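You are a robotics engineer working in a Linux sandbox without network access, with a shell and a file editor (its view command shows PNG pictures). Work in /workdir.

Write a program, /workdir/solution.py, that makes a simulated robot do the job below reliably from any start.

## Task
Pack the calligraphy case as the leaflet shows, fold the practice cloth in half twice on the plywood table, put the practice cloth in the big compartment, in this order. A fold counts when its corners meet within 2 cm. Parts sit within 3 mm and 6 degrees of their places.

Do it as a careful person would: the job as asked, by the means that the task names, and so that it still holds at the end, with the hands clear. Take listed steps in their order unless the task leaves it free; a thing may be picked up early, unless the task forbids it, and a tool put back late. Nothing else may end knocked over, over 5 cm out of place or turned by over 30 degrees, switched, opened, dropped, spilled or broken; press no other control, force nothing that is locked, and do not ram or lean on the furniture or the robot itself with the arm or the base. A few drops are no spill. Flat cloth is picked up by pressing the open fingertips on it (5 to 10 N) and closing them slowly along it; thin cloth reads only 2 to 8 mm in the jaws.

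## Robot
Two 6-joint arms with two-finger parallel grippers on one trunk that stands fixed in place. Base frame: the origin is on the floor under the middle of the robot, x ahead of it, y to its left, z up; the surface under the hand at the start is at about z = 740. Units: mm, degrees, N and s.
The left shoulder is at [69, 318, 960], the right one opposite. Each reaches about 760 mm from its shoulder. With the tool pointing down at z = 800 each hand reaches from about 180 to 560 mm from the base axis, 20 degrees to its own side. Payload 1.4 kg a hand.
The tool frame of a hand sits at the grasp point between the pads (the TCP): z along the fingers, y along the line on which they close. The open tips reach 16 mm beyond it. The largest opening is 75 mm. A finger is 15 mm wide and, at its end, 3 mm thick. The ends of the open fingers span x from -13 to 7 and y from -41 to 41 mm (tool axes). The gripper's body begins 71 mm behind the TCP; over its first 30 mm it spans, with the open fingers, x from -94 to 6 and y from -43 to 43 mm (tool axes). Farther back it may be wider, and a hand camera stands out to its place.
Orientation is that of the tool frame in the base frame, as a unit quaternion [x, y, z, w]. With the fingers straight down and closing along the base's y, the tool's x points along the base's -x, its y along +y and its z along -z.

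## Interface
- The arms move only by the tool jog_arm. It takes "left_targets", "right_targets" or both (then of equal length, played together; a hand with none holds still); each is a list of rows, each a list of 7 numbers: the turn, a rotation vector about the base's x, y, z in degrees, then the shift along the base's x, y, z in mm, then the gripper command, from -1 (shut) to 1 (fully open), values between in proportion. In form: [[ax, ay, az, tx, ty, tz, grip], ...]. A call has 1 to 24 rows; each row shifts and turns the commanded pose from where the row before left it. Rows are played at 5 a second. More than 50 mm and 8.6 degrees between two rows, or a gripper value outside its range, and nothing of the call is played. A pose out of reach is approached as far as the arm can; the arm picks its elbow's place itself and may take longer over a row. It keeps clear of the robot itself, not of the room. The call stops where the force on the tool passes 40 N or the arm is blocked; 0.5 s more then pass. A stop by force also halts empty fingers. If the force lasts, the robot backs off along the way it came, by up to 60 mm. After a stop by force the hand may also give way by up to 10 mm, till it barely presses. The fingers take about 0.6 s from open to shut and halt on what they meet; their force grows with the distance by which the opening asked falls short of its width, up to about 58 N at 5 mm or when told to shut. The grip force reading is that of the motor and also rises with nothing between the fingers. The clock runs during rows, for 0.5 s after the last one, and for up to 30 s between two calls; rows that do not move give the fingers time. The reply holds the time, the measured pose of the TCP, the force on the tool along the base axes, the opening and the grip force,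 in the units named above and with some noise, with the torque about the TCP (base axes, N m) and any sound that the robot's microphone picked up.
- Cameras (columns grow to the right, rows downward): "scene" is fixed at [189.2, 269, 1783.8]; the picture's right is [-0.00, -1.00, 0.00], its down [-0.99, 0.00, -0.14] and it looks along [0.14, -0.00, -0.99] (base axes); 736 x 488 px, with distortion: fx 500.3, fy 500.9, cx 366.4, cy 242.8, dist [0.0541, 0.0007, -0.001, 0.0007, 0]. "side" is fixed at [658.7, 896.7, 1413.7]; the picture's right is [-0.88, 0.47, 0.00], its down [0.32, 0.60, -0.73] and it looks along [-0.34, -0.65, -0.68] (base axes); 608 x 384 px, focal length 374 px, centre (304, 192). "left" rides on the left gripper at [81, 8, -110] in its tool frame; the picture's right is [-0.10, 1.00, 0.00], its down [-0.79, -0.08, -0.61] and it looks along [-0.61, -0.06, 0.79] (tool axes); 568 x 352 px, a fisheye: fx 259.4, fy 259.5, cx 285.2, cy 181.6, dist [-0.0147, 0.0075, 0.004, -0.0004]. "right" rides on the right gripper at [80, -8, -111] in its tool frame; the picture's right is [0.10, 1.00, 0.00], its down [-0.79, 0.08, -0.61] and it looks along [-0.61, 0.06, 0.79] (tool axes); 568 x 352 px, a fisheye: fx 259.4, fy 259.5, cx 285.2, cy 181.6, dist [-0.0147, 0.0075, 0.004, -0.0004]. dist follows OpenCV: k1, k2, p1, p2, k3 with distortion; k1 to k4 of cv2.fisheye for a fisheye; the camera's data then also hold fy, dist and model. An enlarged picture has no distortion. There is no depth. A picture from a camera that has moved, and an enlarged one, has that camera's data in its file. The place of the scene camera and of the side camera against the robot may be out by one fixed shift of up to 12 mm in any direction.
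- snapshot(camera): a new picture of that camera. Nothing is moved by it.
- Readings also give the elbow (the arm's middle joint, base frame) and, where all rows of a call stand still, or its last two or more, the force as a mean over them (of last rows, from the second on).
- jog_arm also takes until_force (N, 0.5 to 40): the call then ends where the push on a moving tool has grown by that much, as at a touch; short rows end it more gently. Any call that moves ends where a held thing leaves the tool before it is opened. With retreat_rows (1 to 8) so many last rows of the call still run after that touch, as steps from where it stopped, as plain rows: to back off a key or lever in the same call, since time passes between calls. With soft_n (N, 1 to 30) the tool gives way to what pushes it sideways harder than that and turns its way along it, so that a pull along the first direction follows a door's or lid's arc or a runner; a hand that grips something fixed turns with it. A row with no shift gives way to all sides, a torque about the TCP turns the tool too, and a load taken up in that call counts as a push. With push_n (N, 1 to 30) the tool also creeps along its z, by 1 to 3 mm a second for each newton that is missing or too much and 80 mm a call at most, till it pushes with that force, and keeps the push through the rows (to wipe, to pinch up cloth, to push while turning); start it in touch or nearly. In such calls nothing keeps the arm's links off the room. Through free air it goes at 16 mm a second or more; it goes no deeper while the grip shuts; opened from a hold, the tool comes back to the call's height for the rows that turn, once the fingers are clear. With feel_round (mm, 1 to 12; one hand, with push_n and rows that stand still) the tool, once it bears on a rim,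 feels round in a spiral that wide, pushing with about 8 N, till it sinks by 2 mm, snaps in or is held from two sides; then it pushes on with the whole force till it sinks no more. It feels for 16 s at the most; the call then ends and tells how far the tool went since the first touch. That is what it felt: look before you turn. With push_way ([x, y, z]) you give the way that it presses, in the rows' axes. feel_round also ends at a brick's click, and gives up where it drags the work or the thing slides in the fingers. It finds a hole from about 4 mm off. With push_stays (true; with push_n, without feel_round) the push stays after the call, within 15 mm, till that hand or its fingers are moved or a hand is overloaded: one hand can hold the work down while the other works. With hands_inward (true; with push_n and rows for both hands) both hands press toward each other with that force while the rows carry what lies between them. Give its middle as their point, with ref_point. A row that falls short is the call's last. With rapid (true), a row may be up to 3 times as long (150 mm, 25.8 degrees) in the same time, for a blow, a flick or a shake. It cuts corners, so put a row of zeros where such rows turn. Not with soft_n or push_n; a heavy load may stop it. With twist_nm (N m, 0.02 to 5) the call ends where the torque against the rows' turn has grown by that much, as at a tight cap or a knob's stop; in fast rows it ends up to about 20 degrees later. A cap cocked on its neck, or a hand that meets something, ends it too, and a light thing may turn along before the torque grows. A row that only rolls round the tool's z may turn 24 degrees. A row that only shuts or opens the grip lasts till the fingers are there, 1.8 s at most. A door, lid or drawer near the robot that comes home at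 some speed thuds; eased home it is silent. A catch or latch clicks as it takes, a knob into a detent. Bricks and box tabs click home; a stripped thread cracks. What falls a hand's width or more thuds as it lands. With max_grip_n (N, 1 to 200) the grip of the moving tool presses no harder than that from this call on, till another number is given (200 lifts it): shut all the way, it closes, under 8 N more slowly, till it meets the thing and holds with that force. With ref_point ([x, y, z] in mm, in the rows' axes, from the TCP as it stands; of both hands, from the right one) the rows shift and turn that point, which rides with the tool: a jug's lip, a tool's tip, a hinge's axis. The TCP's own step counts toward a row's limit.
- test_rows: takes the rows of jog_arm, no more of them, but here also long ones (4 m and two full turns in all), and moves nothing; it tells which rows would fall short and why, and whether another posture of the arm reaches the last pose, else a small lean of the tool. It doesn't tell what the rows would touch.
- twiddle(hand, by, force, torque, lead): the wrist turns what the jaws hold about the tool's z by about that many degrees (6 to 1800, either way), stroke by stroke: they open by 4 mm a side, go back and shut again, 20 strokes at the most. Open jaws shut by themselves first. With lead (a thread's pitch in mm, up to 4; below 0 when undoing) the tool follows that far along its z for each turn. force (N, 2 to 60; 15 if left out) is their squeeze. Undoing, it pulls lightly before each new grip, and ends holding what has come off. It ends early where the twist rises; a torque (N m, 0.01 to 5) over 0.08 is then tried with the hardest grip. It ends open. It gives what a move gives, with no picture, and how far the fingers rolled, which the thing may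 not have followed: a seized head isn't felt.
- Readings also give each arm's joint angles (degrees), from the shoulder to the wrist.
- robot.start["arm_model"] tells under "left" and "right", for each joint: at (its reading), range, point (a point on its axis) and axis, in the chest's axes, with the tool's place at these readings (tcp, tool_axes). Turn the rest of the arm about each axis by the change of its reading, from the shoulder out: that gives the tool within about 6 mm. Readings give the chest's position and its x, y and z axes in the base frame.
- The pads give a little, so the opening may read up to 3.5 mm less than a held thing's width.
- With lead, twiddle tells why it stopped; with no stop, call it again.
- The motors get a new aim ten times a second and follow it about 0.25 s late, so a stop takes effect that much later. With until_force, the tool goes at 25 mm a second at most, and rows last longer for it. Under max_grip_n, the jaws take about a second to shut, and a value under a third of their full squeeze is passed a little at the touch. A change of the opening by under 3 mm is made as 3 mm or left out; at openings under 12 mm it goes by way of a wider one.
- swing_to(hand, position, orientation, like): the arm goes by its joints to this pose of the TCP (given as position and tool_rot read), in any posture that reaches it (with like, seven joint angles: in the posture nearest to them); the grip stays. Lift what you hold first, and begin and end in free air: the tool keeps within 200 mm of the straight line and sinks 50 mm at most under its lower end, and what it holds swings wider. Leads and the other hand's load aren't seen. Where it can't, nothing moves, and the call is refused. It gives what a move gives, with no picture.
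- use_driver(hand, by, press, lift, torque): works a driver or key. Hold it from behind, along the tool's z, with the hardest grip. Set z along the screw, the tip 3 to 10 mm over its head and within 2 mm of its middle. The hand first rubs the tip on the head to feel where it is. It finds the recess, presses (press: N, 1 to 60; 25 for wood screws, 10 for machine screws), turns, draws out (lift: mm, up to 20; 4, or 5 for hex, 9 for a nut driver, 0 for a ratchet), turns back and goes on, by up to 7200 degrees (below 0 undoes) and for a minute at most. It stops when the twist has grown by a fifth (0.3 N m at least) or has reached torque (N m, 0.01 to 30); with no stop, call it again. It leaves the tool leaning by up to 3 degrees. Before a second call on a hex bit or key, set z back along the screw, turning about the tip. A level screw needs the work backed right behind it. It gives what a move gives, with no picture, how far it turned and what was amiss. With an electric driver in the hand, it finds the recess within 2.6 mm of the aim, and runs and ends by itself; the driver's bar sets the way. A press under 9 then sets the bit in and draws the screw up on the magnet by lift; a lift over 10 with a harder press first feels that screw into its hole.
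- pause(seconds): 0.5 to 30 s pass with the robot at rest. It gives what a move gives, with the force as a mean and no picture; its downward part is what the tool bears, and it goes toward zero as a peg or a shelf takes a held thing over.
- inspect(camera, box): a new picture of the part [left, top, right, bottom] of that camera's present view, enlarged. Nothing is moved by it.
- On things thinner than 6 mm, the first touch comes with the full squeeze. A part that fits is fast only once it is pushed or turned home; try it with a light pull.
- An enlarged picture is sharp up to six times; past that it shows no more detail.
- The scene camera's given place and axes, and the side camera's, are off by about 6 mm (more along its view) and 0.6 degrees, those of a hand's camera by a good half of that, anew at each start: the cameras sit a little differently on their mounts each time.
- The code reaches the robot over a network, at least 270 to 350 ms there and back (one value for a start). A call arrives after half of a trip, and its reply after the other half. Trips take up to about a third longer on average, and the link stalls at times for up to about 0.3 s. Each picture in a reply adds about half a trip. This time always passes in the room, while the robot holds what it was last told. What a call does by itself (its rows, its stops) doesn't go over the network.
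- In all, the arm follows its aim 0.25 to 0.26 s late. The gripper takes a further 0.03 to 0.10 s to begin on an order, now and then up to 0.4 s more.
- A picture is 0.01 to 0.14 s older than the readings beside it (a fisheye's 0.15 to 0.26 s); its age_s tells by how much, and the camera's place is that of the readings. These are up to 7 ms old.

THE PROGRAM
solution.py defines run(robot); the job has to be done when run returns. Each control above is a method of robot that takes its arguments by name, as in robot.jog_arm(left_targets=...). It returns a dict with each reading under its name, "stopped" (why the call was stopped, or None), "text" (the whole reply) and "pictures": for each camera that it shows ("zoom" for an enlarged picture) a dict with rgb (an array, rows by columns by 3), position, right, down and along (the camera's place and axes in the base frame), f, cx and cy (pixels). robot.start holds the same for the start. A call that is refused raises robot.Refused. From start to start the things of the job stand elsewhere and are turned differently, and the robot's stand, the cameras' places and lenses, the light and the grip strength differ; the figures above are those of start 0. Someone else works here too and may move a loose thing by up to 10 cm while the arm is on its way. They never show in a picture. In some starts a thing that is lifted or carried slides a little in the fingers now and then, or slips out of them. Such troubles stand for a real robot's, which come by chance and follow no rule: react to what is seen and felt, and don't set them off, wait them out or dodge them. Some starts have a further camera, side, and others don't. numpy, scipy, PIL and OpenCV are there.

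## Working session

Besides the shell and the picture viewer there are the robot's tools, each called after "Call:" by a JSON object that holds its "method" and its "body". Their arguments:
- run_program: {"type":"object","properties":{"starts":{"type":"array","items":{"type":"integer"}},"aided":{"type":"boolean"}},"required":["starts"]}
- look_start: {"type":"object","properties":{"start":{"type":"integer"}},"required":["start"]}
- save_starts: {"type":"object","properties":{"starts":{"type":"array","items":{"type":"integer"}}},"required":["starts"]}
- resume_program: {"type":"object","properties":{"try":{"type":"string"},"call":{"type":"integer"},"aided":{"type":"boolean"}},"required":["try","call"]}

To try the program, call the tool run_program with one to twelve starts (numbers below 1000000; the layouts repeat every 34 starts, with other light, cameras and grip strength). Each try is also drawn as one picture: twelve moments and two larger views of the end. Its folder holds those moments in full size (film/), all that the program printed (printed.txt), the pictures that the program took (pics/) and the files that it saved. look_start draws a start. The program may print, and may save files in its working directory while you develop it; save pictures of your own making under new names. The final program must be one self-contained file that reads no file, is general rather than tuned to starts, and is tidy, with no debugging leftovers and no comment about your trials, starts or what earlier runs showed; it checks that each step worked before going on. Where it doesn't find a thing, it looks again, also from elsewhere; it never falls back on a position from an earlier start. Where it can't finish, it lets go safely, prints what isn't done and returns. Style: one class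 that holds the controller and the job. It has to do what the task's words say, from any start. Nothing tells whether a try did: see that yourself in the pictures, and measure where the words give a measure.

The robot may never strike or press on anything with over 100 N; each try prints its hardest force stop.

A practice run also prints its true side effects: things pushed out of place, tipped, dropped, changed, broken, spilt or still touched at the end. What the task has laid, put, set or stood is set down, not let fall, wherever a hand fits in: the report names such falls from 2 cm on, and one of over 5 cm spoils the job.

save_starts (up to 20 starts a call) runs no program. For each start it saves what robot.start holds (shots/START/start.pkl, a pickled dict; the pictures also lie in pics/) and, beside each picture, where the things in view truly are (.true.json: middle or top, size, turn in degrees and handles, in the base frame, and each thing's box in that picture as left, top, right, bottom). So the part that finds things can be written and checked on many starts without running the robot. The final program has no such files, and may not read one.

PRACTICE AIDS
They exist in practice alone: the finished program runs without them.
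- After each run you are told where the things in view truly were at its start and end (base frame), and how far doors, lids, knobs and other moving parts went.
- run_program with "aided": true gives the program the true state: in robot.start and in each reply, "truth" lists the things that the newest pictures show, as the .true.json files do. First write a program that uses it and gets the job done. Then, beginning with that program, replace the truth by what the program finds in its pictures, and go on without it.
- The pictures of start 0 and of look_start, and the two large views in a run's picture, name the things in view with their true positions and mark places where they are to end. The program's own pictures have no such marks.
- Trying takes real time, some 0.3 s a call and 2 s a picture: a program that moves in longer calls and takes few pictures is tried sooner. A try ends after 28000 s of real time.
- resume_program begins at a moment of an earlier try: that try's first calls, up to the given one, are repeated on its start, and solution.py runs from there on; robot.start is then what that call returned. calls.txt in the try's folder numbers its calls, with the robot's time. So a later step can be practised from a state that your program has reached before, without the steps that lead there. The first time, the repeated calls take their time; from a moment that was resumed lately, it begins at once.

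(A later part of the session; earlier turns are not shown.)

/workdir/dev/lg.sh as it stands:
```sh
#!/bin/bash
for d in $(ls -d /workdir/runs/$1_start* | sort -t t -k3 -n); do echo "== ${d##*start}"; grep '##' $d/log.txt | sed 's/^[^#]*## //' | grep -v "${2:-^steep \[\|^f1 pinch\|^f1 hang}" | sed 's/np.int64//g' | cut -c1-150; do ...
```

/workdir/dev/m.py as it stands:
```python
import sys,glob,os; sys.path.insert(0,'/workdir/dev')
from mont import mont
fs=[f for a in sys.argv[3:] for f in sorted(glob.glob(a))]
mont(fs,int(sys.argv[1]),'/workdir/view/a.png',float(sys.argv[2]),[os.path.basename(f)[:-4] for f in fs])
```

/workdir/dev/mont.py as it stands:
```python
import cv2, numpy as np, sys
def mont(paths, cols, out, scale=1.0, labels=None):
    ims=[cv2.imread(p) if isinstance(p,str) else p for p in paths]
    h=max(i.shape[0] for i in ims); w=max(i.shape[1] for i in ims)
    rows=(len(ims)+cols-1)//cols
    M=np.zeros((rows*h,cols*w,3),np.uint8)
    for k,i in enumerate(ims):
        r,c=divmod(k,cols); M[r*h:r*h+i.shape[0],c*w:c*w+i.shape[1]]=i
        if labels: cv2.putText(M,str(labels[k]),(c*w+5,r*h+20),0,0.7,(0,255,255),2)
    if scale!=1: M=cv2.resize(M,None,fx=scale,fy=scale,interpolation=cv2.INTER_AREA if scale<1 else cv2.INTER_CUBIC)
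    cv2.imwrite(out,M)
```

Call:
{"method": "run_program", "body": {"starts": [3,17,37,43,71,77,105,119], "aided": true}}

```text
start 3: the program ran to its end; ended at 169 s after 98 calls; force stops 0; side effects: none; picture: runs/047_start3/film.png
truly, at the start (base frame, mm): beige writing brush middle [413.0, 528.0, 764.0], turned -90.0 degrees; brass paperweight middle [498.0, 610.0, 749.0], turned -85.0 degrees; brown writing brush middle [413.0, 488.0, 764.0], turned -90.0 degrees; brass paperweight middle [529.0, 567.0, 758.0], turned -81.0 degrees; ink stone middle [238.0, 375.0, 758.0], turned -5.0 degrees; black ink bottle middle [486.0, 443.0, 782.0], turned -90.0 degrees; stone seal middle [558.0, 520.0, 777.0], turned 13.0 degrees; seal paste pot middle [512.0, 383.0, 760.0], turned 121.0 degrees; ink stone cover middle [408.0, 405.0, 757.0], turned -90.0 degrees; paste pot cover middle [548.0, 467.0, 763.0], turned -90.0 degrees; practice cloth middle [414.0, 170.0, 741.0], its own corners [[240.0, 314.0, 741.0], [237.0, 40.0, 741.0], [580.0, 32.0, 741.0], [583.0, 305.0, 741.0]], 100% lying open; plywood table top [598.0, 155.0, 740.0], turned 90.0 degrees; big compartment top [398.0, -95.0, 744.0], turned -90.0 degrees; calligraphy case middle [398.0, -190.0, 753.0], turned -90.0 degrees; calligraphy parts board middle [413.0, 475.0, 750.0], turned -90.0 degrees
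truly, at the end (base frame, mm): beige writing brush middle [413.0, 528.0, 764.0], turned -90.0 degrees; brass paperweight middle [498.0, 610.0, 749.0], turned -85.0 degrees; brown writing brush middle [413.0, 488.0, 764.0], turned -90.0 degrees; brass paperweight middle [529.0, 567.0, 758.0], turned -81.0 degrees; ink stone middle [238.0, 375.0, 758.0], turned -5.0 degrees; black ink bottle middle [486.0, 443.0, 782.0], turned -90.0 degrees; stone seal middle [558.0, 520.0, 777.0], turned 13.0 degrees; seal paste pot middle [512.0, 383.0, 760.0], turned 121.0 degrees; ink stone cover middle [408.0, 405.0, 757.0], turned -90.0 degrees; paste pot cover middle [548.0, 467.0, 763.0], turned -90.0 degrees; practice cloth middle [397.0, 112.0, 746.0], its own corners [[483.0, 45.0, 744.0], [481.0, 58.0, 741.0], [483.0, 57.0, 743.0], [473.0, 46.0, 743.0]], 26% lying open; plywood table top [598.0, 155.0, 740.0], turned 90.0 degrees; big compartment top [398.0, -95.0, 744.0], turned -90.0 degrees; letter rail middle [371.0, -602.0, 759.0], turned -90.0 degrees; blue letter tile middle [438.0, -539.0, 780.0], turned -90.0 degrees; orange letter tile middle [438.0, -581.0, 780.0], turned -90.0 degrees

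start 17: the program ran to its end; ended at 286 s after 159 calls; force stops 0; side effects: none; picture: runs/047_start17/film.png
truly, at the start (base frame, mm): beige writing brush middle [363.0, 478.0, 764.0], turned -90.0 degrees; brass paperweight middle [217.0, 557.0, 756.0], turned 1.0 degrees; brown writing brush middle [363.0, 438.0, 764.0], turned -90.0 degrees; brass paperweight middle [444.0, 543.0, 758.0], turned -52.0 degrees; ink stone middle [251.0, 355.0, 760.0], turned -90.0 degrees; black ink bottle middle [436.0, 393.0, 782.0], turned -90.0 degrees; stone seal middle [583.0, 363.0, 750.0], turned -168.0 degrees; seal paste pot middle [505.0, 297.0, 758.0], turned 97.0 degrees; ink stone cover middle [358.0, 355.0, 757.0], turned -90.0 degrees; paste pot cover middle [498.0, 417.0, 763.0], turned -90.0 degrees; practice cloth middle [364.0, 119.0, 741.0], its own corners [[190.0, 264.0, 741.0], [187.0, -10.0, 741.0], [530.0, -18.0, 741.0], [533.0, 255.0, 741.0]], 100% lying open; plywood table top [548.0, 105.0, 740.0], turned 90.0 degrees; big compartment top [348.0, -145.0, 744.0], turned -90.0 degrees; calligraphy parts board middle [363.0, 425.0, 750.0], turned -90.0 degrees; calligraphy case middle [348.0, -240.0, 753.0], turned -90.0 degrees; calligraphy leaflet middle [648.0, 43.0, 873.0], turned -94.0 degrees
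truly, at the end (base frame, mm): beige writing brush middle [363.0, 478.0, 764.0], turned -90.0 degrees; brass paperweight middle [217.0, 557.0, 756.0], turned 1.0 degrees; brown writing brush middle [363.0, 438.0, 764.0], turned -90.0 degrees; brass paperweight middle [444.0, 543.0, 758.0], turned -52.0 degrees; ink stone middle [251.0, 355.0, 760.0], turned -90.0 degrees; black ink bottle middle [436.0, 393.0, 782.0], turned -90.0 degrees; stone seal middle [583.0, 363.0, 750.0], turned -168.0 degrees; seal paste pot middle [505.0, 297.0, 758.0], turned 97.0 degrees; ink stone cover middle [358.0, 355.0, 757.0], turned -90.0 degrees; paste pot cover middle [498.0, 417.0, 763.0], turned -90.0 degrees; practice cloth middle [333.0, 115.0, 742.0], its own corners [[171.0, 255.0, 741.0], [167.0, -16.0, 741.0], [505.0, -5.0, 741.0], [460.0, 265.0, 741.0]], 95% lying open; plywood table top [548.0, 105.0, 740.0], turned 90.0 degrees; big compartment top [348.0, -145.0, 744.0], turned -90.0 degrees; blue letter tile middle [388.0, -589.0, 780.0], turned -90.0 degrees; letter rail middle [321.0, -652.0, 759.0], turned -90.0 degrees; orange letter tile middle [388.0, -631.0, 780.0], turned -90.0 degrees

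start 37: the program ran to its end; ended at 180 s after 100 calls; force stops 0; side effects: none; picture: runs/047_start37/film.png
truly, at the start (base frame, mm): beige writing brush middle [413.0, 528.0, 764.0], turned -90.0 degrees; brass paperweight middle [498.0, 610.0, 749.0], turned -85.0 degrees; brown writing brush middle [413.0, 488.0, 764.0], turned -90.0 degrees; brass paperweight middle [529.0, 567.0, 758.0], turned -81.0 degrees; ink stone middle [238.0, 375.0, 758.0], turned -5.0 degrees; black ink bottle middle [486.0, 443.0, 782.0], turned -90.0 degrees; stone seal middle [558.0, 520.0, 777.0], turned 13.0 degrees; seal paste pot middle [512.0, 383.0, 760.0], turned 121.0 degrees; ink stone cover middle [408.0, 405.0, 757.0], turned -90.0 degrees; paste pot cover middle [548.0, 467.0, 763.0], turned -90.0 degrees; practice cloth middle [414.0, 170.0, 741.0], its own corners [[240.0, 314.0, 741.0], [237.0, 40.0, 741.0], [580.0, 32.0, 741.0], [583.0, 305.0, 741.0]], 100% lying open; plywood table top [598.0, 155.0, 740.0], turned 90.0 degrees; big compartment top [398.0, -95.0, 744.0], turned -90.0 degrees; calligraphy parts board middle [413.0, 475.0, 750.0], turned -90.0 degrees; calligraphy case middle [398.0, -190.0, 753.0], turned -90.0 degrees
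truly, at the end (base frame, mm): beige writing brush middle [413.0, 528.0, 764.0], turned -90.0 degrees; brass paperweight middle [498.0, 610.0, 749.0], turned -85.0 degrees; brown writing brush middle [413.0, 488.0, 764.0], turned -90.0 degrees; brass paperweight middle [529.0, 567.0, 758.0], turned -81.0 degrees; ink stone middle [238.0, 375.0, 758.0], turned -5.0 degrees; black ink bottle middle [486.0, 443.0, 782.0], turned -90.0 degrees; stone seal middle [558.0, 520.0, 777.0], turned 13.0 degrees; seal paste pot middle [512.0, 383.0, 760.0], turned 121.0 degrees; ink stone cover middle [408.0, 405.0, 757.0], turned -90.0 degrees; paste pot cover middle [548.0, 467.0, 763.0], turned -90.0 degrees; practice cloth middle [407.0, 112.0, 747.0], its own corners [[493.0, 43.0, 746.0], [488.0, 54.0, 741.0], [490.0, 51.0, 743.0], [484.0, 54.0, 744.0]], 26% lying open; plywood table top [598.0, 155.0, 740.0], turned 90.0 degrees; big compartment top [398.0, -95.0, 744.0], turned -90.0 degrees; letter rail middle [371.0, -602.0, 759.0], turned -90.0 degrees; blue letter tile middle [438.0, -539.0, 780.0], turned -90.0 degrees; orange letter tile middle [438.0, -581.0, 780.0], turned -90.0 degrees

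start 43: the program ran to its end; ended at 245 s after 142 calls; force stops 0; side effects: none; picture: runs/047_start43/film.png
truly, at the start (base frame, mm): beige writing brush middle [363.0, 428.0, 764.0], turned -90.0 degrees; brass paperweight middle [225.0, 402.0, 758.0], turned -7.0 degrees; brown writing brush middle [363.0, 388.0, 764.0], turned -90.0 degrees; brass paperweight middle [457.0, 497.0, 758.0], turned -165.0 degrees; ink stone middle [220.0, 279.0, 760.0], turned 148.0 degrees; black ink bottle middle [436.0, 343.0, 782.0], turned -90.0 degrees; stone seal middle [519.0, 240.0, 768.0], turned -171.0 degrees; seal paste pot middle [539.0, 435.0, 757.0], turned -144.0 degrees; ink stone cover middle [358.0, 305.0, 757.0], turned -90.0 degrees; paste pot cover middle [339.0, 525.0, 754.0], turned 172.0 degrees; practice cloth middle [364.0, 70.0, 741.0], its own corners [[190.0, 214.0, 741.0], [187.0, -60.0, 741.0], [530.0, -68.0, 741.0], [533.0, 205.0, 741.0]], 100% lying open; plywood table top [548.0, 55.0, 740.0], turned 90.0 degrees; big compartment top [348.0, -195.0, 744.0], turned -90.0 degrees; calligraphy parts board middle [363.0, 375.0, 750.0], turned -90.0 degrees; calligraphy case middle [348.0, -290.0, 753.0], turned -90.0 degrees; calligraphy leaflet middle [658.0, 52.0, 873.0], turned -88.0 degrees
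truly, at the end (base frame, mm): beige writing brush middle [363.0, 428.0, 764.0], turned -90.0 degrees; brass paperweight middle [225.0, 402.0, 758.0], turned -7.0 degrees; brown writing brush middle [363.0, 388.0, 764.0], turned -90.0 degrees; brass paperweight middle [457.0, 497.0, 758.0], turned -165.0 degrees; ink stone middle [220.0, 279.0, 760.0], turned 148.0 degrees; black ink bottle middle [436.0, 343.0, 782.0], turned -90.0 degrees; stone seal middle [519.0, 240.0, 768.0], turned -171.0 degrees; seal paste pot middle [539.0, 435.0, 757.0], turned -144.0 degrees; ink stone cover middle [358.0, 305.0, 757.0], turned -90.0 degrees; paste pot cover middle [339.0, 525.0, 754.0], turned 172.0 degrees; practice cloth middle [394.0, 0.0, 749.0], its own corners [[428.0, -46.0, 745.0], [474.0, -74.0, 741.0], [474.0, -84.0, 742.0], [440.0, -34.0, 743.0]], 27% lying open; plywood table top [548.0, 55.0, 740.0], turned 90.0 degrees; big compartment top [348.0, -195.0, 744.0], turned -90.0 degrees; blue letter tile middle [388.0, -639.0, 780.0], turned -90.0 degrees; orange letter tile middle [388.0, -681.0, 780.0], turned -90.0 degrees; letter rail middle [321.0, -702.0, 759.0], turned -90.0 degrees

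start 71: the program ran to its end; ended at 182 s after 96 calls; force stops 0; side effects: none; picture: runs/047_start71/film.png
truly, at the start (base frame, mm): beige writing brush middle [413.0, 528.0, 764.0], turned -90.0 degrees; brass paperweight middle [498.0, 610.0, 749.0], turned -85.0 degrees; brown writing brush middle [413.0, 488.0, 764.0], turned -90.0 degrees; brass paperweight middle [529.0, 567.0, 758.0], turned -81.0 degrees; ink stone middle [238.0, 375.0, 758.0], turned -5.0 degrees; black ink bottle middle [486.0, 443.0, 782.0], turned -90.0 degrees; stone seal middle [558.0, 520.0, 777.0], turned 13.0 degrees; seal paste pot middle [512.0, 383.0, 760.0], turned 121.0 degrees; ink stone cover middle [408.0, 405.0, 757.0], turned -90.0 degrees; paste pot cover middle [548.0, 467.0, 763.0], turned -90.0 degrees; practice cloth middle [414.0, 169.0, 741.0], its own corners [[240.0, 314.0, 741.0], [237.0, 40.0, 741.0], [580.0, 32.0, 741.0], [583.0, 305.0, 741.0]], 100% lying open; plywood table top [598.0, 155.0, 740.0], turned 90.0 degrees; big compartment top [398.0, -95.0, 744.0], turned -90.0 degrees; calligraphy parts board middle [413.0, 475.0, 750.0], turned -90.0 degrees; calligraphy case middle [398.0, -190.0, 753.0], turned -90.0 degrees
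truly, at the end (base frame, mm): beige writing brush middle [413.0, 528.0, 764.0], turned -90.0 degrees; brass paperweight middle [498.0, 610.0, 749.0], turned -85.0 degrees; brown writing brush middle [413.0, 488.0, 764.0], turned -90.0 degrees; brass paperweight middle [529.0, 567.0, 758.0], turned -81.0 degrees; ink stone middle [238.0, 375.0, 758.0], turned -5.0 degrees; black ink bottle middle [486.0, 443.0, 782.0], turned -90.0 degrees; stone seal middle [558.0, 520.0, 777.0], turned 13.0 degrees; seal paste pot middle [512.0, 383.0, 760.0], turned 121.0 degrees; ink stone cover middle [408.0, 405.0, 757.0], turned -90.0 degrees; paste pot cover middle [548.0, 467.0, 763.0], turned -90.0 degrees; practice cloth middle [456.0, 98.0, 747.0], its own corners [[544.0, 40.0, 743.0], [551.0, 53.0, 741.0], [551.0, 49.0, 742.0], [525.0, 43.0, 744.0]], 27% lying open; plywood table top [598.0, 155.0, 740.0], turned 90.0 degrees; big compartment top [398.0, -95.0, 744.0], turned -90.0 degrees; letter rail middle [371.0, -602.0, 759.0], turned -90.0 degrees; blue letter tile middle [438.0, -539.0, 780.0], turned -90.0 degrees; orange letter tile middle [438.0, -581.0, 780.0], turned -90.0 degrees

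start 77: the program ran to its end; ended at 179 s after 102 calls; force stops 0; side effects: none; picture: runs/047_start77/film.png
truly, at the start (base frame, mm): beige writing brush middle [363.0, 428.0, 764.0], turned -90.0 degrees; brass paperweight middle [225.0, 402.0, 758.0], turned -7.0 degrees; brown writing brush middle [363.0, 388.0, 764.0], turned -90.0 degrees; brass paperweight middle [457.0, 497.0, 758.0], turned -165.0 degrees; ink stone middle [220.0, 279.0, 760.0], turned 148.0 degrees; black ink bottle middle [436.0, 343.0, 782.0], turned -90.0 degrees; stone seal middle [519.0, 240.0, 768.0], turned -171.0 degrees; seal paste pot middle [539.0, 435.0, 757.0], turned -144.0 degrees; ink stone cover middle [358.0, 305.0, 757.0], turned -90.0 degrees; paste pot cover middle [339.0, 525.0, 754.0], turned 172.0 degrees; practice cloth middle [364.0, 69.0, 741.0], its own corners [[190.0, 214.0, 741.0], [187.0, -60.0, 741.0], [530.0, -68.0, 741.0], [533.0, 205.0, 741.0]], 100% lying open; plywood table top [548.0, 55.0, 740.0], turned 90.0 degrees; big compartment top [348.0, -195.0, 744.0], turned -90.0 degrees; calligraphy parts board middle [363.0, 375.0, 750.0], turned -90.0 degrees; calligraphy leaflet middle [658.0, 52.0, 873.0], turned -88.0 degrees; calligraphy case middle [348.0, -290.0, 753.0], turned -90.0 degrees
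truly, at the end (base frame, mm): beige writing brush middle [363.0, 428.0, 764.0], turned -90.0 degrees; brass paperweight middle [225.0, 402.0, 758.0], turned -7.0 degrees; brown writing brush middle [363.0, 388.0, 764.0], turned -90.0 degrees; brass paperweight middle [457.0, 497.0, 758.0], turned -165.0 degrees; ink stone middle [220.0, 279.0, 760.0], turned 148.0 degrees; black ink bottle middle [436.0, 343.0, 782.0], turned -90.0 degrees; stone seal middle [519.0, 240.0, 768.0], turned -171.0 degrees; seal paste pot middle [539.0, 435.0, 757.0], turned -144.0 degrees; ink stone cover middle [358.0, 305.0, 757.0], turned -90.0 degrees; paste pot cover middle [339.0, 525.0, 754.0], turned 172.0 degrees; practice cloth middle [382.0, -25.0, 748.0], its own corners [[416.0, -101.0, 747.0], [483.0, -63.0, 741.0], [486.0, -65.0, 743.0], [409.0, -101.0, 747.0]], 27% lying open; plywood table top [548.0, 55.0, 740.0], turned 90.0 degrees; big compartment top [348.0, -195.0, 744.0], turned -90.0 degrees; blue letter tile middle [388.0, -639.0, 780.0], turned -90.0 degrees; letter rail middle [321.0, -702.0, 759.0], turned -90.0 degrees; orange letter tile middle [388.0, -681.0, 780.0], turned -90.0 degrees

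start 105: the program ran to its end; ended at 259 s after 145 calls; force stops 0; side effects: none; picture: runs/047_start105/film.png
truly, at the start (base frame, mm): beige writing brush middle [413.0, 528.0, 764.0], turned -90.0 degrees; brass paperweight middle [498.0, 610.0, 749.0], turned -85.0 degrees; brown writing brush middle [413.0, 488.0, 764.0], turned -90.0 degrees; brass paperweight middle [529.0, 567.0, 758.0], turned -81.0 degrees; ink stone middle [238.0, 375.0, 758.0], turned -5.0 degrees; black ink bottle middle [486.0, 443.0, 782.0], turned -90.0 degrees; stone seal middle [558.0, 520.0, 777.0], turned 13.0 degrees; seal paste pot middle [512.0, 383.0, 760.0], turned 121.0 degrees; ink stone cover middle [408.0, 405.0, 757.0], turned -90.0 degrees; paste pot cover middle [548.0, 467.0, 763.0], turned -90.0 degrees; practice cloth middle [414.0, 169.0, 741.0], its own corners [[240.0, 314.0, 741.0], [237.0, 40.0, 741.0], [580.0, 32.0, 741.0], [583.0, 305.0, 741.0]], 100% lying open; plywood table top [598.0, 155.0, 740.0], turned 90.0 degrees; big compartment top [398.0, -95.0, 744.0], turned -90.0 degrees; calligraphy parts board middle [413.0, 475.0, 750.0], turned -90.0 degrees; calligraphy case middle [398.0, -190.0, 753.0], turned -90.0 degrees
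truly, at the end (base frame, mm): beige writing brush middle [413.0, 528.0, 764.0], turned -90.0 degrees; brass paperweight middle [498.0, 610.0, 749.0], turned -85.0 degrees; brown writing brush middle [413.0, 488.0, 764.0], turned -90.0 degrees; brass paperweight middle [529.0, 567.0, 758.0], turned -81.0 degrees; ink stone middle [238.0, 375.0, 758.0], turned -5.0 degrees; black ink bottle middle [486.0, 443.0, 782.0], turned -90.0 degrees; stone seal middle [558.0, 520.0, 777.0], turned 13.0 degrees; seal paste pot middle [512.0, 383.0, 760.0], turned 121.0 degrees; ink stone cover middle [408.0, 405.0, 757.0], turned -90.0 degrees; paste pot cover middle [548.0, 467.0, 763.0], turned -90.0 degrees; practice cloth middle [402.0, 155.0, 742.0], its own corners [[233.0, 301.0, 741.0], [233.0, 33.0, 741.0], [547.0, 9.0, 741.0], [571.0, 281.0, 741.0]], 99% lying open; plywood table top [598.0, 155.0, 740.0], turned 90.0 degrees; big compartment top [398.0, -95.0, 744.0], turned -90.0 degrees; letter rail middle [371.0, -602.0, 759.0], turned -90.0 degrees; blue letter tile middle [438.0, -539.0, 780.0], turned -90.0 degrees; orange letter tile middle [438.0, -581.0, 780.0], turned -90.0 degrees

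start 119: the program ran to its end; ended at 3 s after 2 calls; force stops 0; side effects: none; picture: runs/047_start119/film.png
truly, at the start (base frame, mm): beige writing brush middle [363.0, 478.0, 764.0], turned -90.0 degrees; brass paperweight middle [217.0, 557.0, 756.0], turned 1.0 degrees; brown writing brush middle [363.0, 438.0, 764.0], turned -90.0 degrees; brass paperweight middle [444.0, 543.0, 758.0], turned -52.0 degrees; ink stone middle [251.0, 355.0, 760.0], turned -90.0 degrees; black ink bottle middle [436.0, 393.0, 782.0], turned -90.0 degrees; stone seal middle [583.0, 363.0, 750.0], turned -168.0 degrees; seal paste pot middle [505.0, 297.0, 758.0], turned 97.0 degrees; ink stone cover middle [358.0, 355.0, 757.0], turned -90.0 degrees; paste pot cover middle [498.0, 417.0, 763.0], turned -90.0 degrees; practice cloth middle [364.0, 119.0, 741.0], its own corners [[190.0, 264.0, 741.0], [187.0, -10.0, 741.0], [530.0, -18.0, 741.0], [533.0, 255.0, 741.0]], 100% lying open; plywood table top [548.0, 105.0, 740.0], turned 90.0 degrees; big compartment top [348.0, -145.0, 744.0], turned -90.0 degrees; calligraphy parts board middle [363.0, 425.0, 750.0], turned -90.0 degrees; calligraphy leaflet middle [648.0, 43.0, 873.0], turned -94.0 degrees; calligraphy case middle [348.0, -240.0, 753.0], turned -90.0 degrees
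truly, at the end (base frame, mm): beige writing brush middle [363.0, 478.0, 764.0], turned -90.0 degrees; brass paperweight middle [217.0, 557.0, 756.0], turned 1.0 degrees; brown writing brush middle [363.0, 438.0, 764.0], turned -90.0 degrees; brass paperweight middle [444.0, 543.0, 758.0], turned -52.0 degrees; ink stone middle [251.0, 355.0, 760.0], turned -90.0 degrees; black ink bottle middle [436.0, 393.0, 782.0], turned -90.0 degrees; stone seal middle [583.0, 363.0, 750.0], turned -168.0 degrees; seal paste pot middle [505.0, 297.0, 758.0], turned 97.0 degrees; ink stone cover middle [358.0, 355.0, 757.0], turned -90.0 degrees; paste pot cover middle [498.0, 417.0, 763.0], turned -90.0 degrees; practice cloth middle [364.0, 119.0, 741.0], its own corners [[190.0, 264.0, 741.0], [187.0, -10.0, 741.0], [530.0, -18.0, 741.0], [533.0, 255.0, 741.0]], 100% lying open; plywood table top [548.0, 105.0, 740.0], turned 90.0 degrees; big compartment top [348.0, -145.0, 744.0], turned -90.0 degrees; calligraphy parts board middle [363.0, 425.0, 750.0], turned -90.0 degrees; calligraphy leaflet middle [648.0, 43.0, 873.0], turned -94.0 degrees; calligraphy case middle [348.0, -240.0, 753.0], turned -90.0 degrees
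FAILED Refused('it found no way there; nothing moved')
```

```bash
cd /workdir; dev/lg.sh 047 '^hang'; python dev/m.py 6 0.36 'runs/047_start3/x*_flip.png' 'runs/047_start17/x*_flip.png' 'runs/047_start37/x*_flip.png' 'runs/047_start71/x*_flip.png' 'runs/047_start105/x*_flip.png'
```

```text
== 3
f1 pinch True x-2.5g22 x2.5g22 [2.3, 2.0]
f1 [[6,2],[-2,1]]
spine [330,198] (46, 10)
  70 [65,32,80] [[156,141,4],[155,125,27]]
  90 [66,-3,80] [[189,76,13],[184,27,0]]
  110 [61,-41,76] [[193,-4,0],[188,-19,0]]
  130 [49,-73,64] [[187,-59,0],[183,-63,0]]
  150 [29,-103,47] [[177,-107,2],[170,-109,2]]
  170 [5,-122,23] [[160,-143,3],[152,-142,2]]
f2 [[10,-1],[10,11],[8,12]] spread 15 size [176,138] at [396,117] -1
== 17
f1 pinch False x0.5g25 x-9.0g32 x12.5g39 x-10.5g38 x11.0g38 x-4.0g26 [49.9, 49.9]
f1 [[-287,-9],[-330,-15]]
spine [310,147] (46, 10)
  70 [64,34,77] [[-138,110,0],[149,120,0]]
  90 [67,-4,82] [[-138,110,0],[149,120,0]]
  110 [60,-41,77] [[-138,110,0],[149,120,0]]
  130 [48,-74,67] [[-138,110,0],[149,120,0]]
  150 [29,-102,47] [[-138,110,0],[149,120,0]]
  170 [5,-121,25] [[-138,110,0],[149,120,0]]
f2 [[-289,-6],[42,-271],[-297,-277]] spread 423 size [341,383] at [328,167] 1
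== 37
f1 pinch True x-3.0g23 x2.0g23 [2.5, 2.1]
f1 [[4,4],[-1,3]]
spine [350,206] (70, 10)
  70 [33,32,100] [[155,127,44],[141,118,49]]
  90 [31,-4,102] [[94,100,29],[112,95,56]]
  110 [31,-40,97] [[70,39,23],[141,-101,9]]
  130 [29,-75,80] [[159,-99,3],[151,-108,3]]
  150 [22,-103,54] [[170,-115,4],[158,-116,3]]
  170 [4,-121,26] [[161,-141,5],[153,-131,3]]
f2 [[9,-11],[6,-3],[4,0]] spread 14 size [176,134] at [416,123] -2
== 43
f1 pinch True x0.5g24 x-6.5g31 x-1.0g22 x-4.5g30 x0.0g21 x2.5g23 [2.2, 2.0]
f1 [[2,9],[-2,9]]
spine [330,84] (70, 10)
  70 [34,32,97] [[165,110,53],[159,100,51]]
  90 [33,-6,105] [[112,96,48],[132,86,61]]
  110 [32,-41,99] [[112,-83,4],[119,-91,2]]
  130 [30,-74,82] [[114,-89,4],[121,-96,3]]
  150 [22,-102,56] [[113,-96,5],[122,-97,3]]
  170 [6,-121,27] [[98,-111,4],[118,-103,2]]
f2 [[-12,-12],[34,-50],[34,-40]] spread 60 size [173,149] at [398,3] -5
== 71
f1 pinch True x-2.5g22 x1.0g23 [2.6, 2.0]
f1 [[3,5],[1,5]]
spine [390,184] (88, 5)
  70 [4,34,111] [[105,138,46],[97,127,52]]
  90 [-1,-4,113] [[28,69,14],[37,76,34]]
  110 [3,-40,104] [[26,32,14],[30,45,38]]
  130 [11,-77,90] [[136,-124,11],[126,-129,5]]
  150 [14,-104,61] [[142,-124,5],[128,-129,3]]
  170 [3,-121,26] [[154,-126,3],[129,-130,3]]
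f2 [[19,-3],[26,6],[26,10]] spread 28 size [180,138] at [452,106] 9
== 77
f1 pinch True x-2.0g22 x2.5g22 [2.2, 2.2]
f1 [[4,3],[-3,2]]
spine [330,56] (88, 5)
  70 [6,34,108] [[50,112,14],[61,113,24]]
  90 [1,-4,114] [[21,66,34],[35,75,44]]
  110 [5,-43,109] [[18,17,44],[29,33,57]]
  130 [12,-77,91] [[85,-152,4],[78,-156,5]]
  150 [15,-104,61] [[85,-152,5],[78,-156,5]]
  170 [5,-121,28] [[84,-155,6],[78,-156,5]]
f2 [[7,0],[77,36],[74,38]] spread 85 size [176,147] at [394,-28] 6
== 105
f1 pinch False x-2.0g23 x-13.0g36 x-3.0g23 x-8.0g37 x-1.5g25 x-1.0g31 [50.0, 49.7]
f1 [[-338,15],[-307,18]]
spine [330,201] (25, 10)
  70 [83,32,52] [[-94,103,0],[244,88,0]]
  90 [87,-4,51] [[-94,103,0],[244,88,0]]
  110 [80,-40,51] [[-94,103,0],[244,88,0]]
  130 [61,-73,47] [[-94,103,0],[244,88,0]]
  150 [35,-102,39] [[-94,103,0],[244,88,0]]
  170 [3,-119,19] [[-94,103,0],[244,88,0]]
f2 [[-338,17],[-22,-272],[-336,-251]] spread 429 size [345,273] at [402,161] -3
== 119
```

View /workdir/view/a.png

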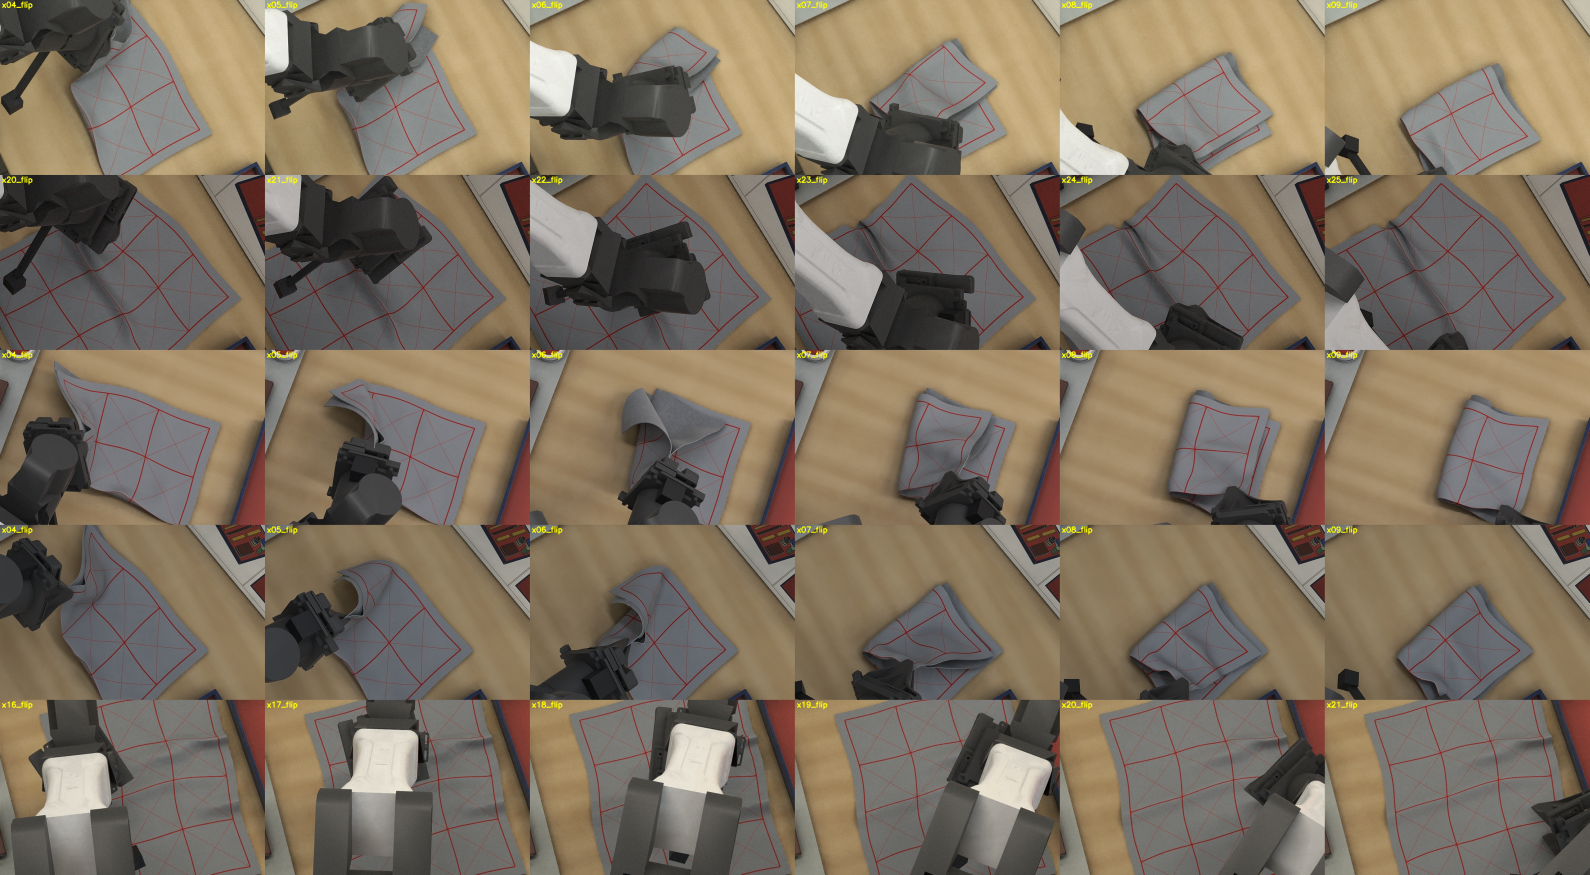

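```bash
cd /workdir && wc -l src/* && cat src/38_cloth_model.py
```

```text
   190 src/10_geometry.py
   296 src/20_vision.py
   192 src/30_things.py
    60 src/35_ground.py
   269 src/37_search.py
   148 src/38_cloth_model.py
   374 src/40_control.py
    75 src/50_find.py
   343 src/60_parts.py
   235 src/70_cloth.py
  2182 total
# ------------------------------------------------------------------------------------------- cloth

CLOTH = np.array([343.0, 274.0])
PINCH_GAP, SPAN = 50.0, 220.0
SCOOP_GAP, SCOOP_ROLL = 32.0, 46.0


def fingertips(yaw, tilt):
    """The tool pose that has the lower edge of the fingertips at the origin."""
    T = hand_pose(np.zeros(3), yaw, tilt)
    return lift(5.6 * np.abs(T[..., 2, 0])) @ T @ lift(-16)


def clearance(left, right):
    """The room between the arms for each pair of tool poses, with balls standing for the links."""
    balls = []
    for hand, T in zip(SIDE, (left, right)):
        top, elbow, bend, wrist = map(origin, chain(hand, backward(hand, T))[1:5])
        arm = np.stack([top, (top + elbow) / 2, elbow, (elbow + bend) / 2, bend, wrist], -2)
        tool = apply(T, [(0, 0, 0), (-22, 0, -38), (-58, 0, -90), (-25, 0, -90), (81, 0, -110)])
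        balls.append(np.concatenate([arm, tool], -2))
    radii = np.array([70, 70, 84, 66, 80, 76, 20, 34, 50, 50, 44])
    return (norm(balls[0][:, None, :, None] - balls[1][:, None]) - radii[:, None] - radii).min((2, 3))


def skimming(T, gap, height):
    """The tool pose moved up or down so that its open fingertips are that high over the table."""
    tips = apply(T, np.c_[(*grid((-5.9, 5.3), (-gap / 2 - 3, gap / 2 + 3)), np.full(4, 16.0))])
    return lift(TABLE + height - tips[:, 2].min()) @ T


def scooping(crease, depth, roll, gap):
    """The frame between the fingertips when the lower one is that far under a crease.

    Here and below a crease runs along its frame's y, with the flaps toward x.
    """
    return crease @ shift((depth, 0, 0)) @ turn(Y, -roll) @ shift((gap / 2, 0, 0))


def laying(spine):
    """Frames of the hanging cloth's middle as it is dragged down flat.

    The flaps touch down in a nearly level sweep: a flap that is lowered onto its edge curls under.
    """
    out, up = (250, 250, 195, 160, 95, 42, 25, 0), (176, 166, 150, 128, 75, 24, 8, 5)
    return spine @ shift(np.c_[out, np.zeros(8), up]) @ turn(Y, -40)


def hoisting(start, end):
    """Frames of the cloth's middle as it is pinched, lifted till it hangs free and brought to a frame."""
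    top, steps = lift(186) @ start, np.linspace(0, 1, 5)[:-1]
    across = shift(np.outer(steps, origin(end - top))) @ top @ [twist(k * untwist(inverse(top) @ end) * (1, 1, 1, 0, 0, 0)) for k in steps]
    return np.array([start, lift(25) @ start, lift(75) @ start, *across])


def turning_over(spine, peak=46, slack=10, back=10, more=15):
    """Frames of the left fingertips as they lay their end of the spine on the other end."""
    angle = np.r_[np.arange(10, 180, 20), 180]
    late, arch = (angle / 180) ** 2, np.sin(np.radians(angle))
    return (spine @ shift(np.c_[-back * late, -more * late, 9 + 0 * late]) @ turn(Y, -SCOOP_ROLL - (peak - SCOOP_ROLL) * arch)
            @ turn(Z, -angle) @ shift(np.outer(SPAN / 2 - slack * arch, (0, 1, 0))))


def towing(crease, case, depth=12, roll=SCOOP_ROLL, gap=SCOOP_GAP):
    """Frames of the fingertips that take a crease and draw it over the wall into the compartment."""
    end, hold = case @ shift((0, 42, 5)) @ turn(Z, 90), scooping(crease, depth, roll, gap)
    far, aside, _ = origin(inverse(end) @ hold)
    out = np.r_[far - 12, np.linspace(far - 45, 100, 4), 55, 22, 7, 0]
    up = np.r_[46, np.full(4, 70), 62, 36, 18, 9]
    left = np.clip((out - 100) / (far - 112), 0, 1)
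    way = (end @ shift(np.c_[out, aside * left, up]) @ turn(Z, heading((inverse(end) @ crease)[:3, X]) * left)
           @ turn(Y, -np.interp(out, (7, 22), (32, roll))))
    return np.array([hold, lift(15) @ hold, *way])


def cloth_outline(view, centre, table, blanked):
    """The points round the largest patch of the cloth's colour near a place."""
    low = centre[:2] - 280
    tint = tints(plan_view(view, low, low + 560, TABLE + 4, 1.0)) - view.white
    red, blue, bright = np.moveaxis(cv2.GaussianBlur(tint, (3, 3), 0), -1, 0)
    mask = np.uint8((red < 0.3) & (np.abs(blue - 0.07) < 0.17) & (bright > -1))
    mask *= cover(np.zeros_like(mask), table - low, 1)
    for body in blanked:
        cover(mask, shadow(view, apply(body.pose, body.shape.points), TABLE + 4) - low, 0)
    for operation in (cv2.MORPH_CLOSE, cv2.MORPH_OPEN):
        mask = cv2.morphologyEx(mask, operation, np.ones((7, 7)))
    outlines, _ = cv2.findContours(mask, cv2.RETR_EXTERNAL, cv2.CHAIN_APPROX_NONE)
    return np.float32(low + max(outlines, key=cv2.contourArea, default=np.zeros((1, 1, 2)))[:, 0, ::-1])


def cloth_shape(points, yaw):
    """The rectangle round an outline, turned about by yaw, and the outline's corners.

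    The corners are indexed by their side along the rectangle's x, then y, the lower first.
    """
    middle, _, angle = cv2.minAreaRect(points)
    frame = shift((*middle, TABLE + 1)) @ turn(Z, yaw + (angle - yaw + 45) % 90 - 45)
    points = np.c_[points, np.full(len(points), TABLE + 1)]
    flat = apply(inverse(frame), points)[:, :2]
    corners = points[[[(flat @ (x, y)).argmax() for y in (-1, 1)] for x in (-1, 1)]]
    return Record(frame=frame, size=np.ptp(flat, axis=0), corners=corners, points=points,
                  area=cv2.contourArea(np.float32(flat)))


def near_side(cloth, frame, ys):
    """The points of an outline that are lowest along a frame's x, at these places along its y."""
    flat = apply(inverse(frame), cloth.points)
    return apply(frame, [(flat[np.abs(flat[:, 1] - y) < 10, 0].min(), y, 0) for y in ys])


def crease_between(right, left):
    return shift((right + left) / 2) @ turn(Z, heading(left - right) - 90)


def cloth_tints(view, frame, xs, ys):
    """The tints on a grid in a frame's plane; NaN where the camera does not see it."""
    points = apply(frame, np.stack(np.broadcast_arrays(xs[:, None], ys, 0.0), -1))
    uv = project(view, points)
    seen = in_picture(view, uv)
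    for body in riders(view):
        seen &= ~hidden(body, origin(eye_pose(view)), points.reshape(-1, 3)).reshape(seen.shape)
    return np.where(seen[..., None], tints(sample(view.picture['rgb'], uv)) - view.white, np.nan)


def mean_seen(values, axis):
    return np.nansum(values, axis) / np.where(np.isnan(values).all(axis), np.nan, np.isfinite(values).sum(axis))


def red_lines(profile):
    """How much redder than its surroundings each place is, in a profile with steps of 0.5 mm."""
    seen, red = np.isfinite(profile) * 1.0, np.nan_to_num(profile)
    near, wide = (gaussian_filter1d(red, s) / (gaussian_filter1d(seen, s) + 1e-6) for s in (2.5, 10))
    return (near - wide) * (gaussian_filter1d(seen, 4) > 0.9)


def print_offset(view, frame, lines, gathers=(0,)):
    """Where along a frame's x the middle of the cloth is, by the red lines at these distances from it.

    The frame's y points into the cloth. A pinch has drawn the lines in by one of the gathers.
    """
    xs = np.arange(-200, 200, 0.5)
    red = red_lines(mean_seen(cloth_tints(view, frame, xs, np.arange(8, 40, 2.0))[..., 0], 1))
    offset, gather = grid(np.arange(-26, 26, 0.5), gathers)
    score = sum(np.interp(offset + side * (line - gather), xs, red) / (1 + line / 80)
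                for line in lines for side in (1, -1))
    return Record(offset=offset[score.argmax()], gather=gather[score.argmax()], score=score.max())
```

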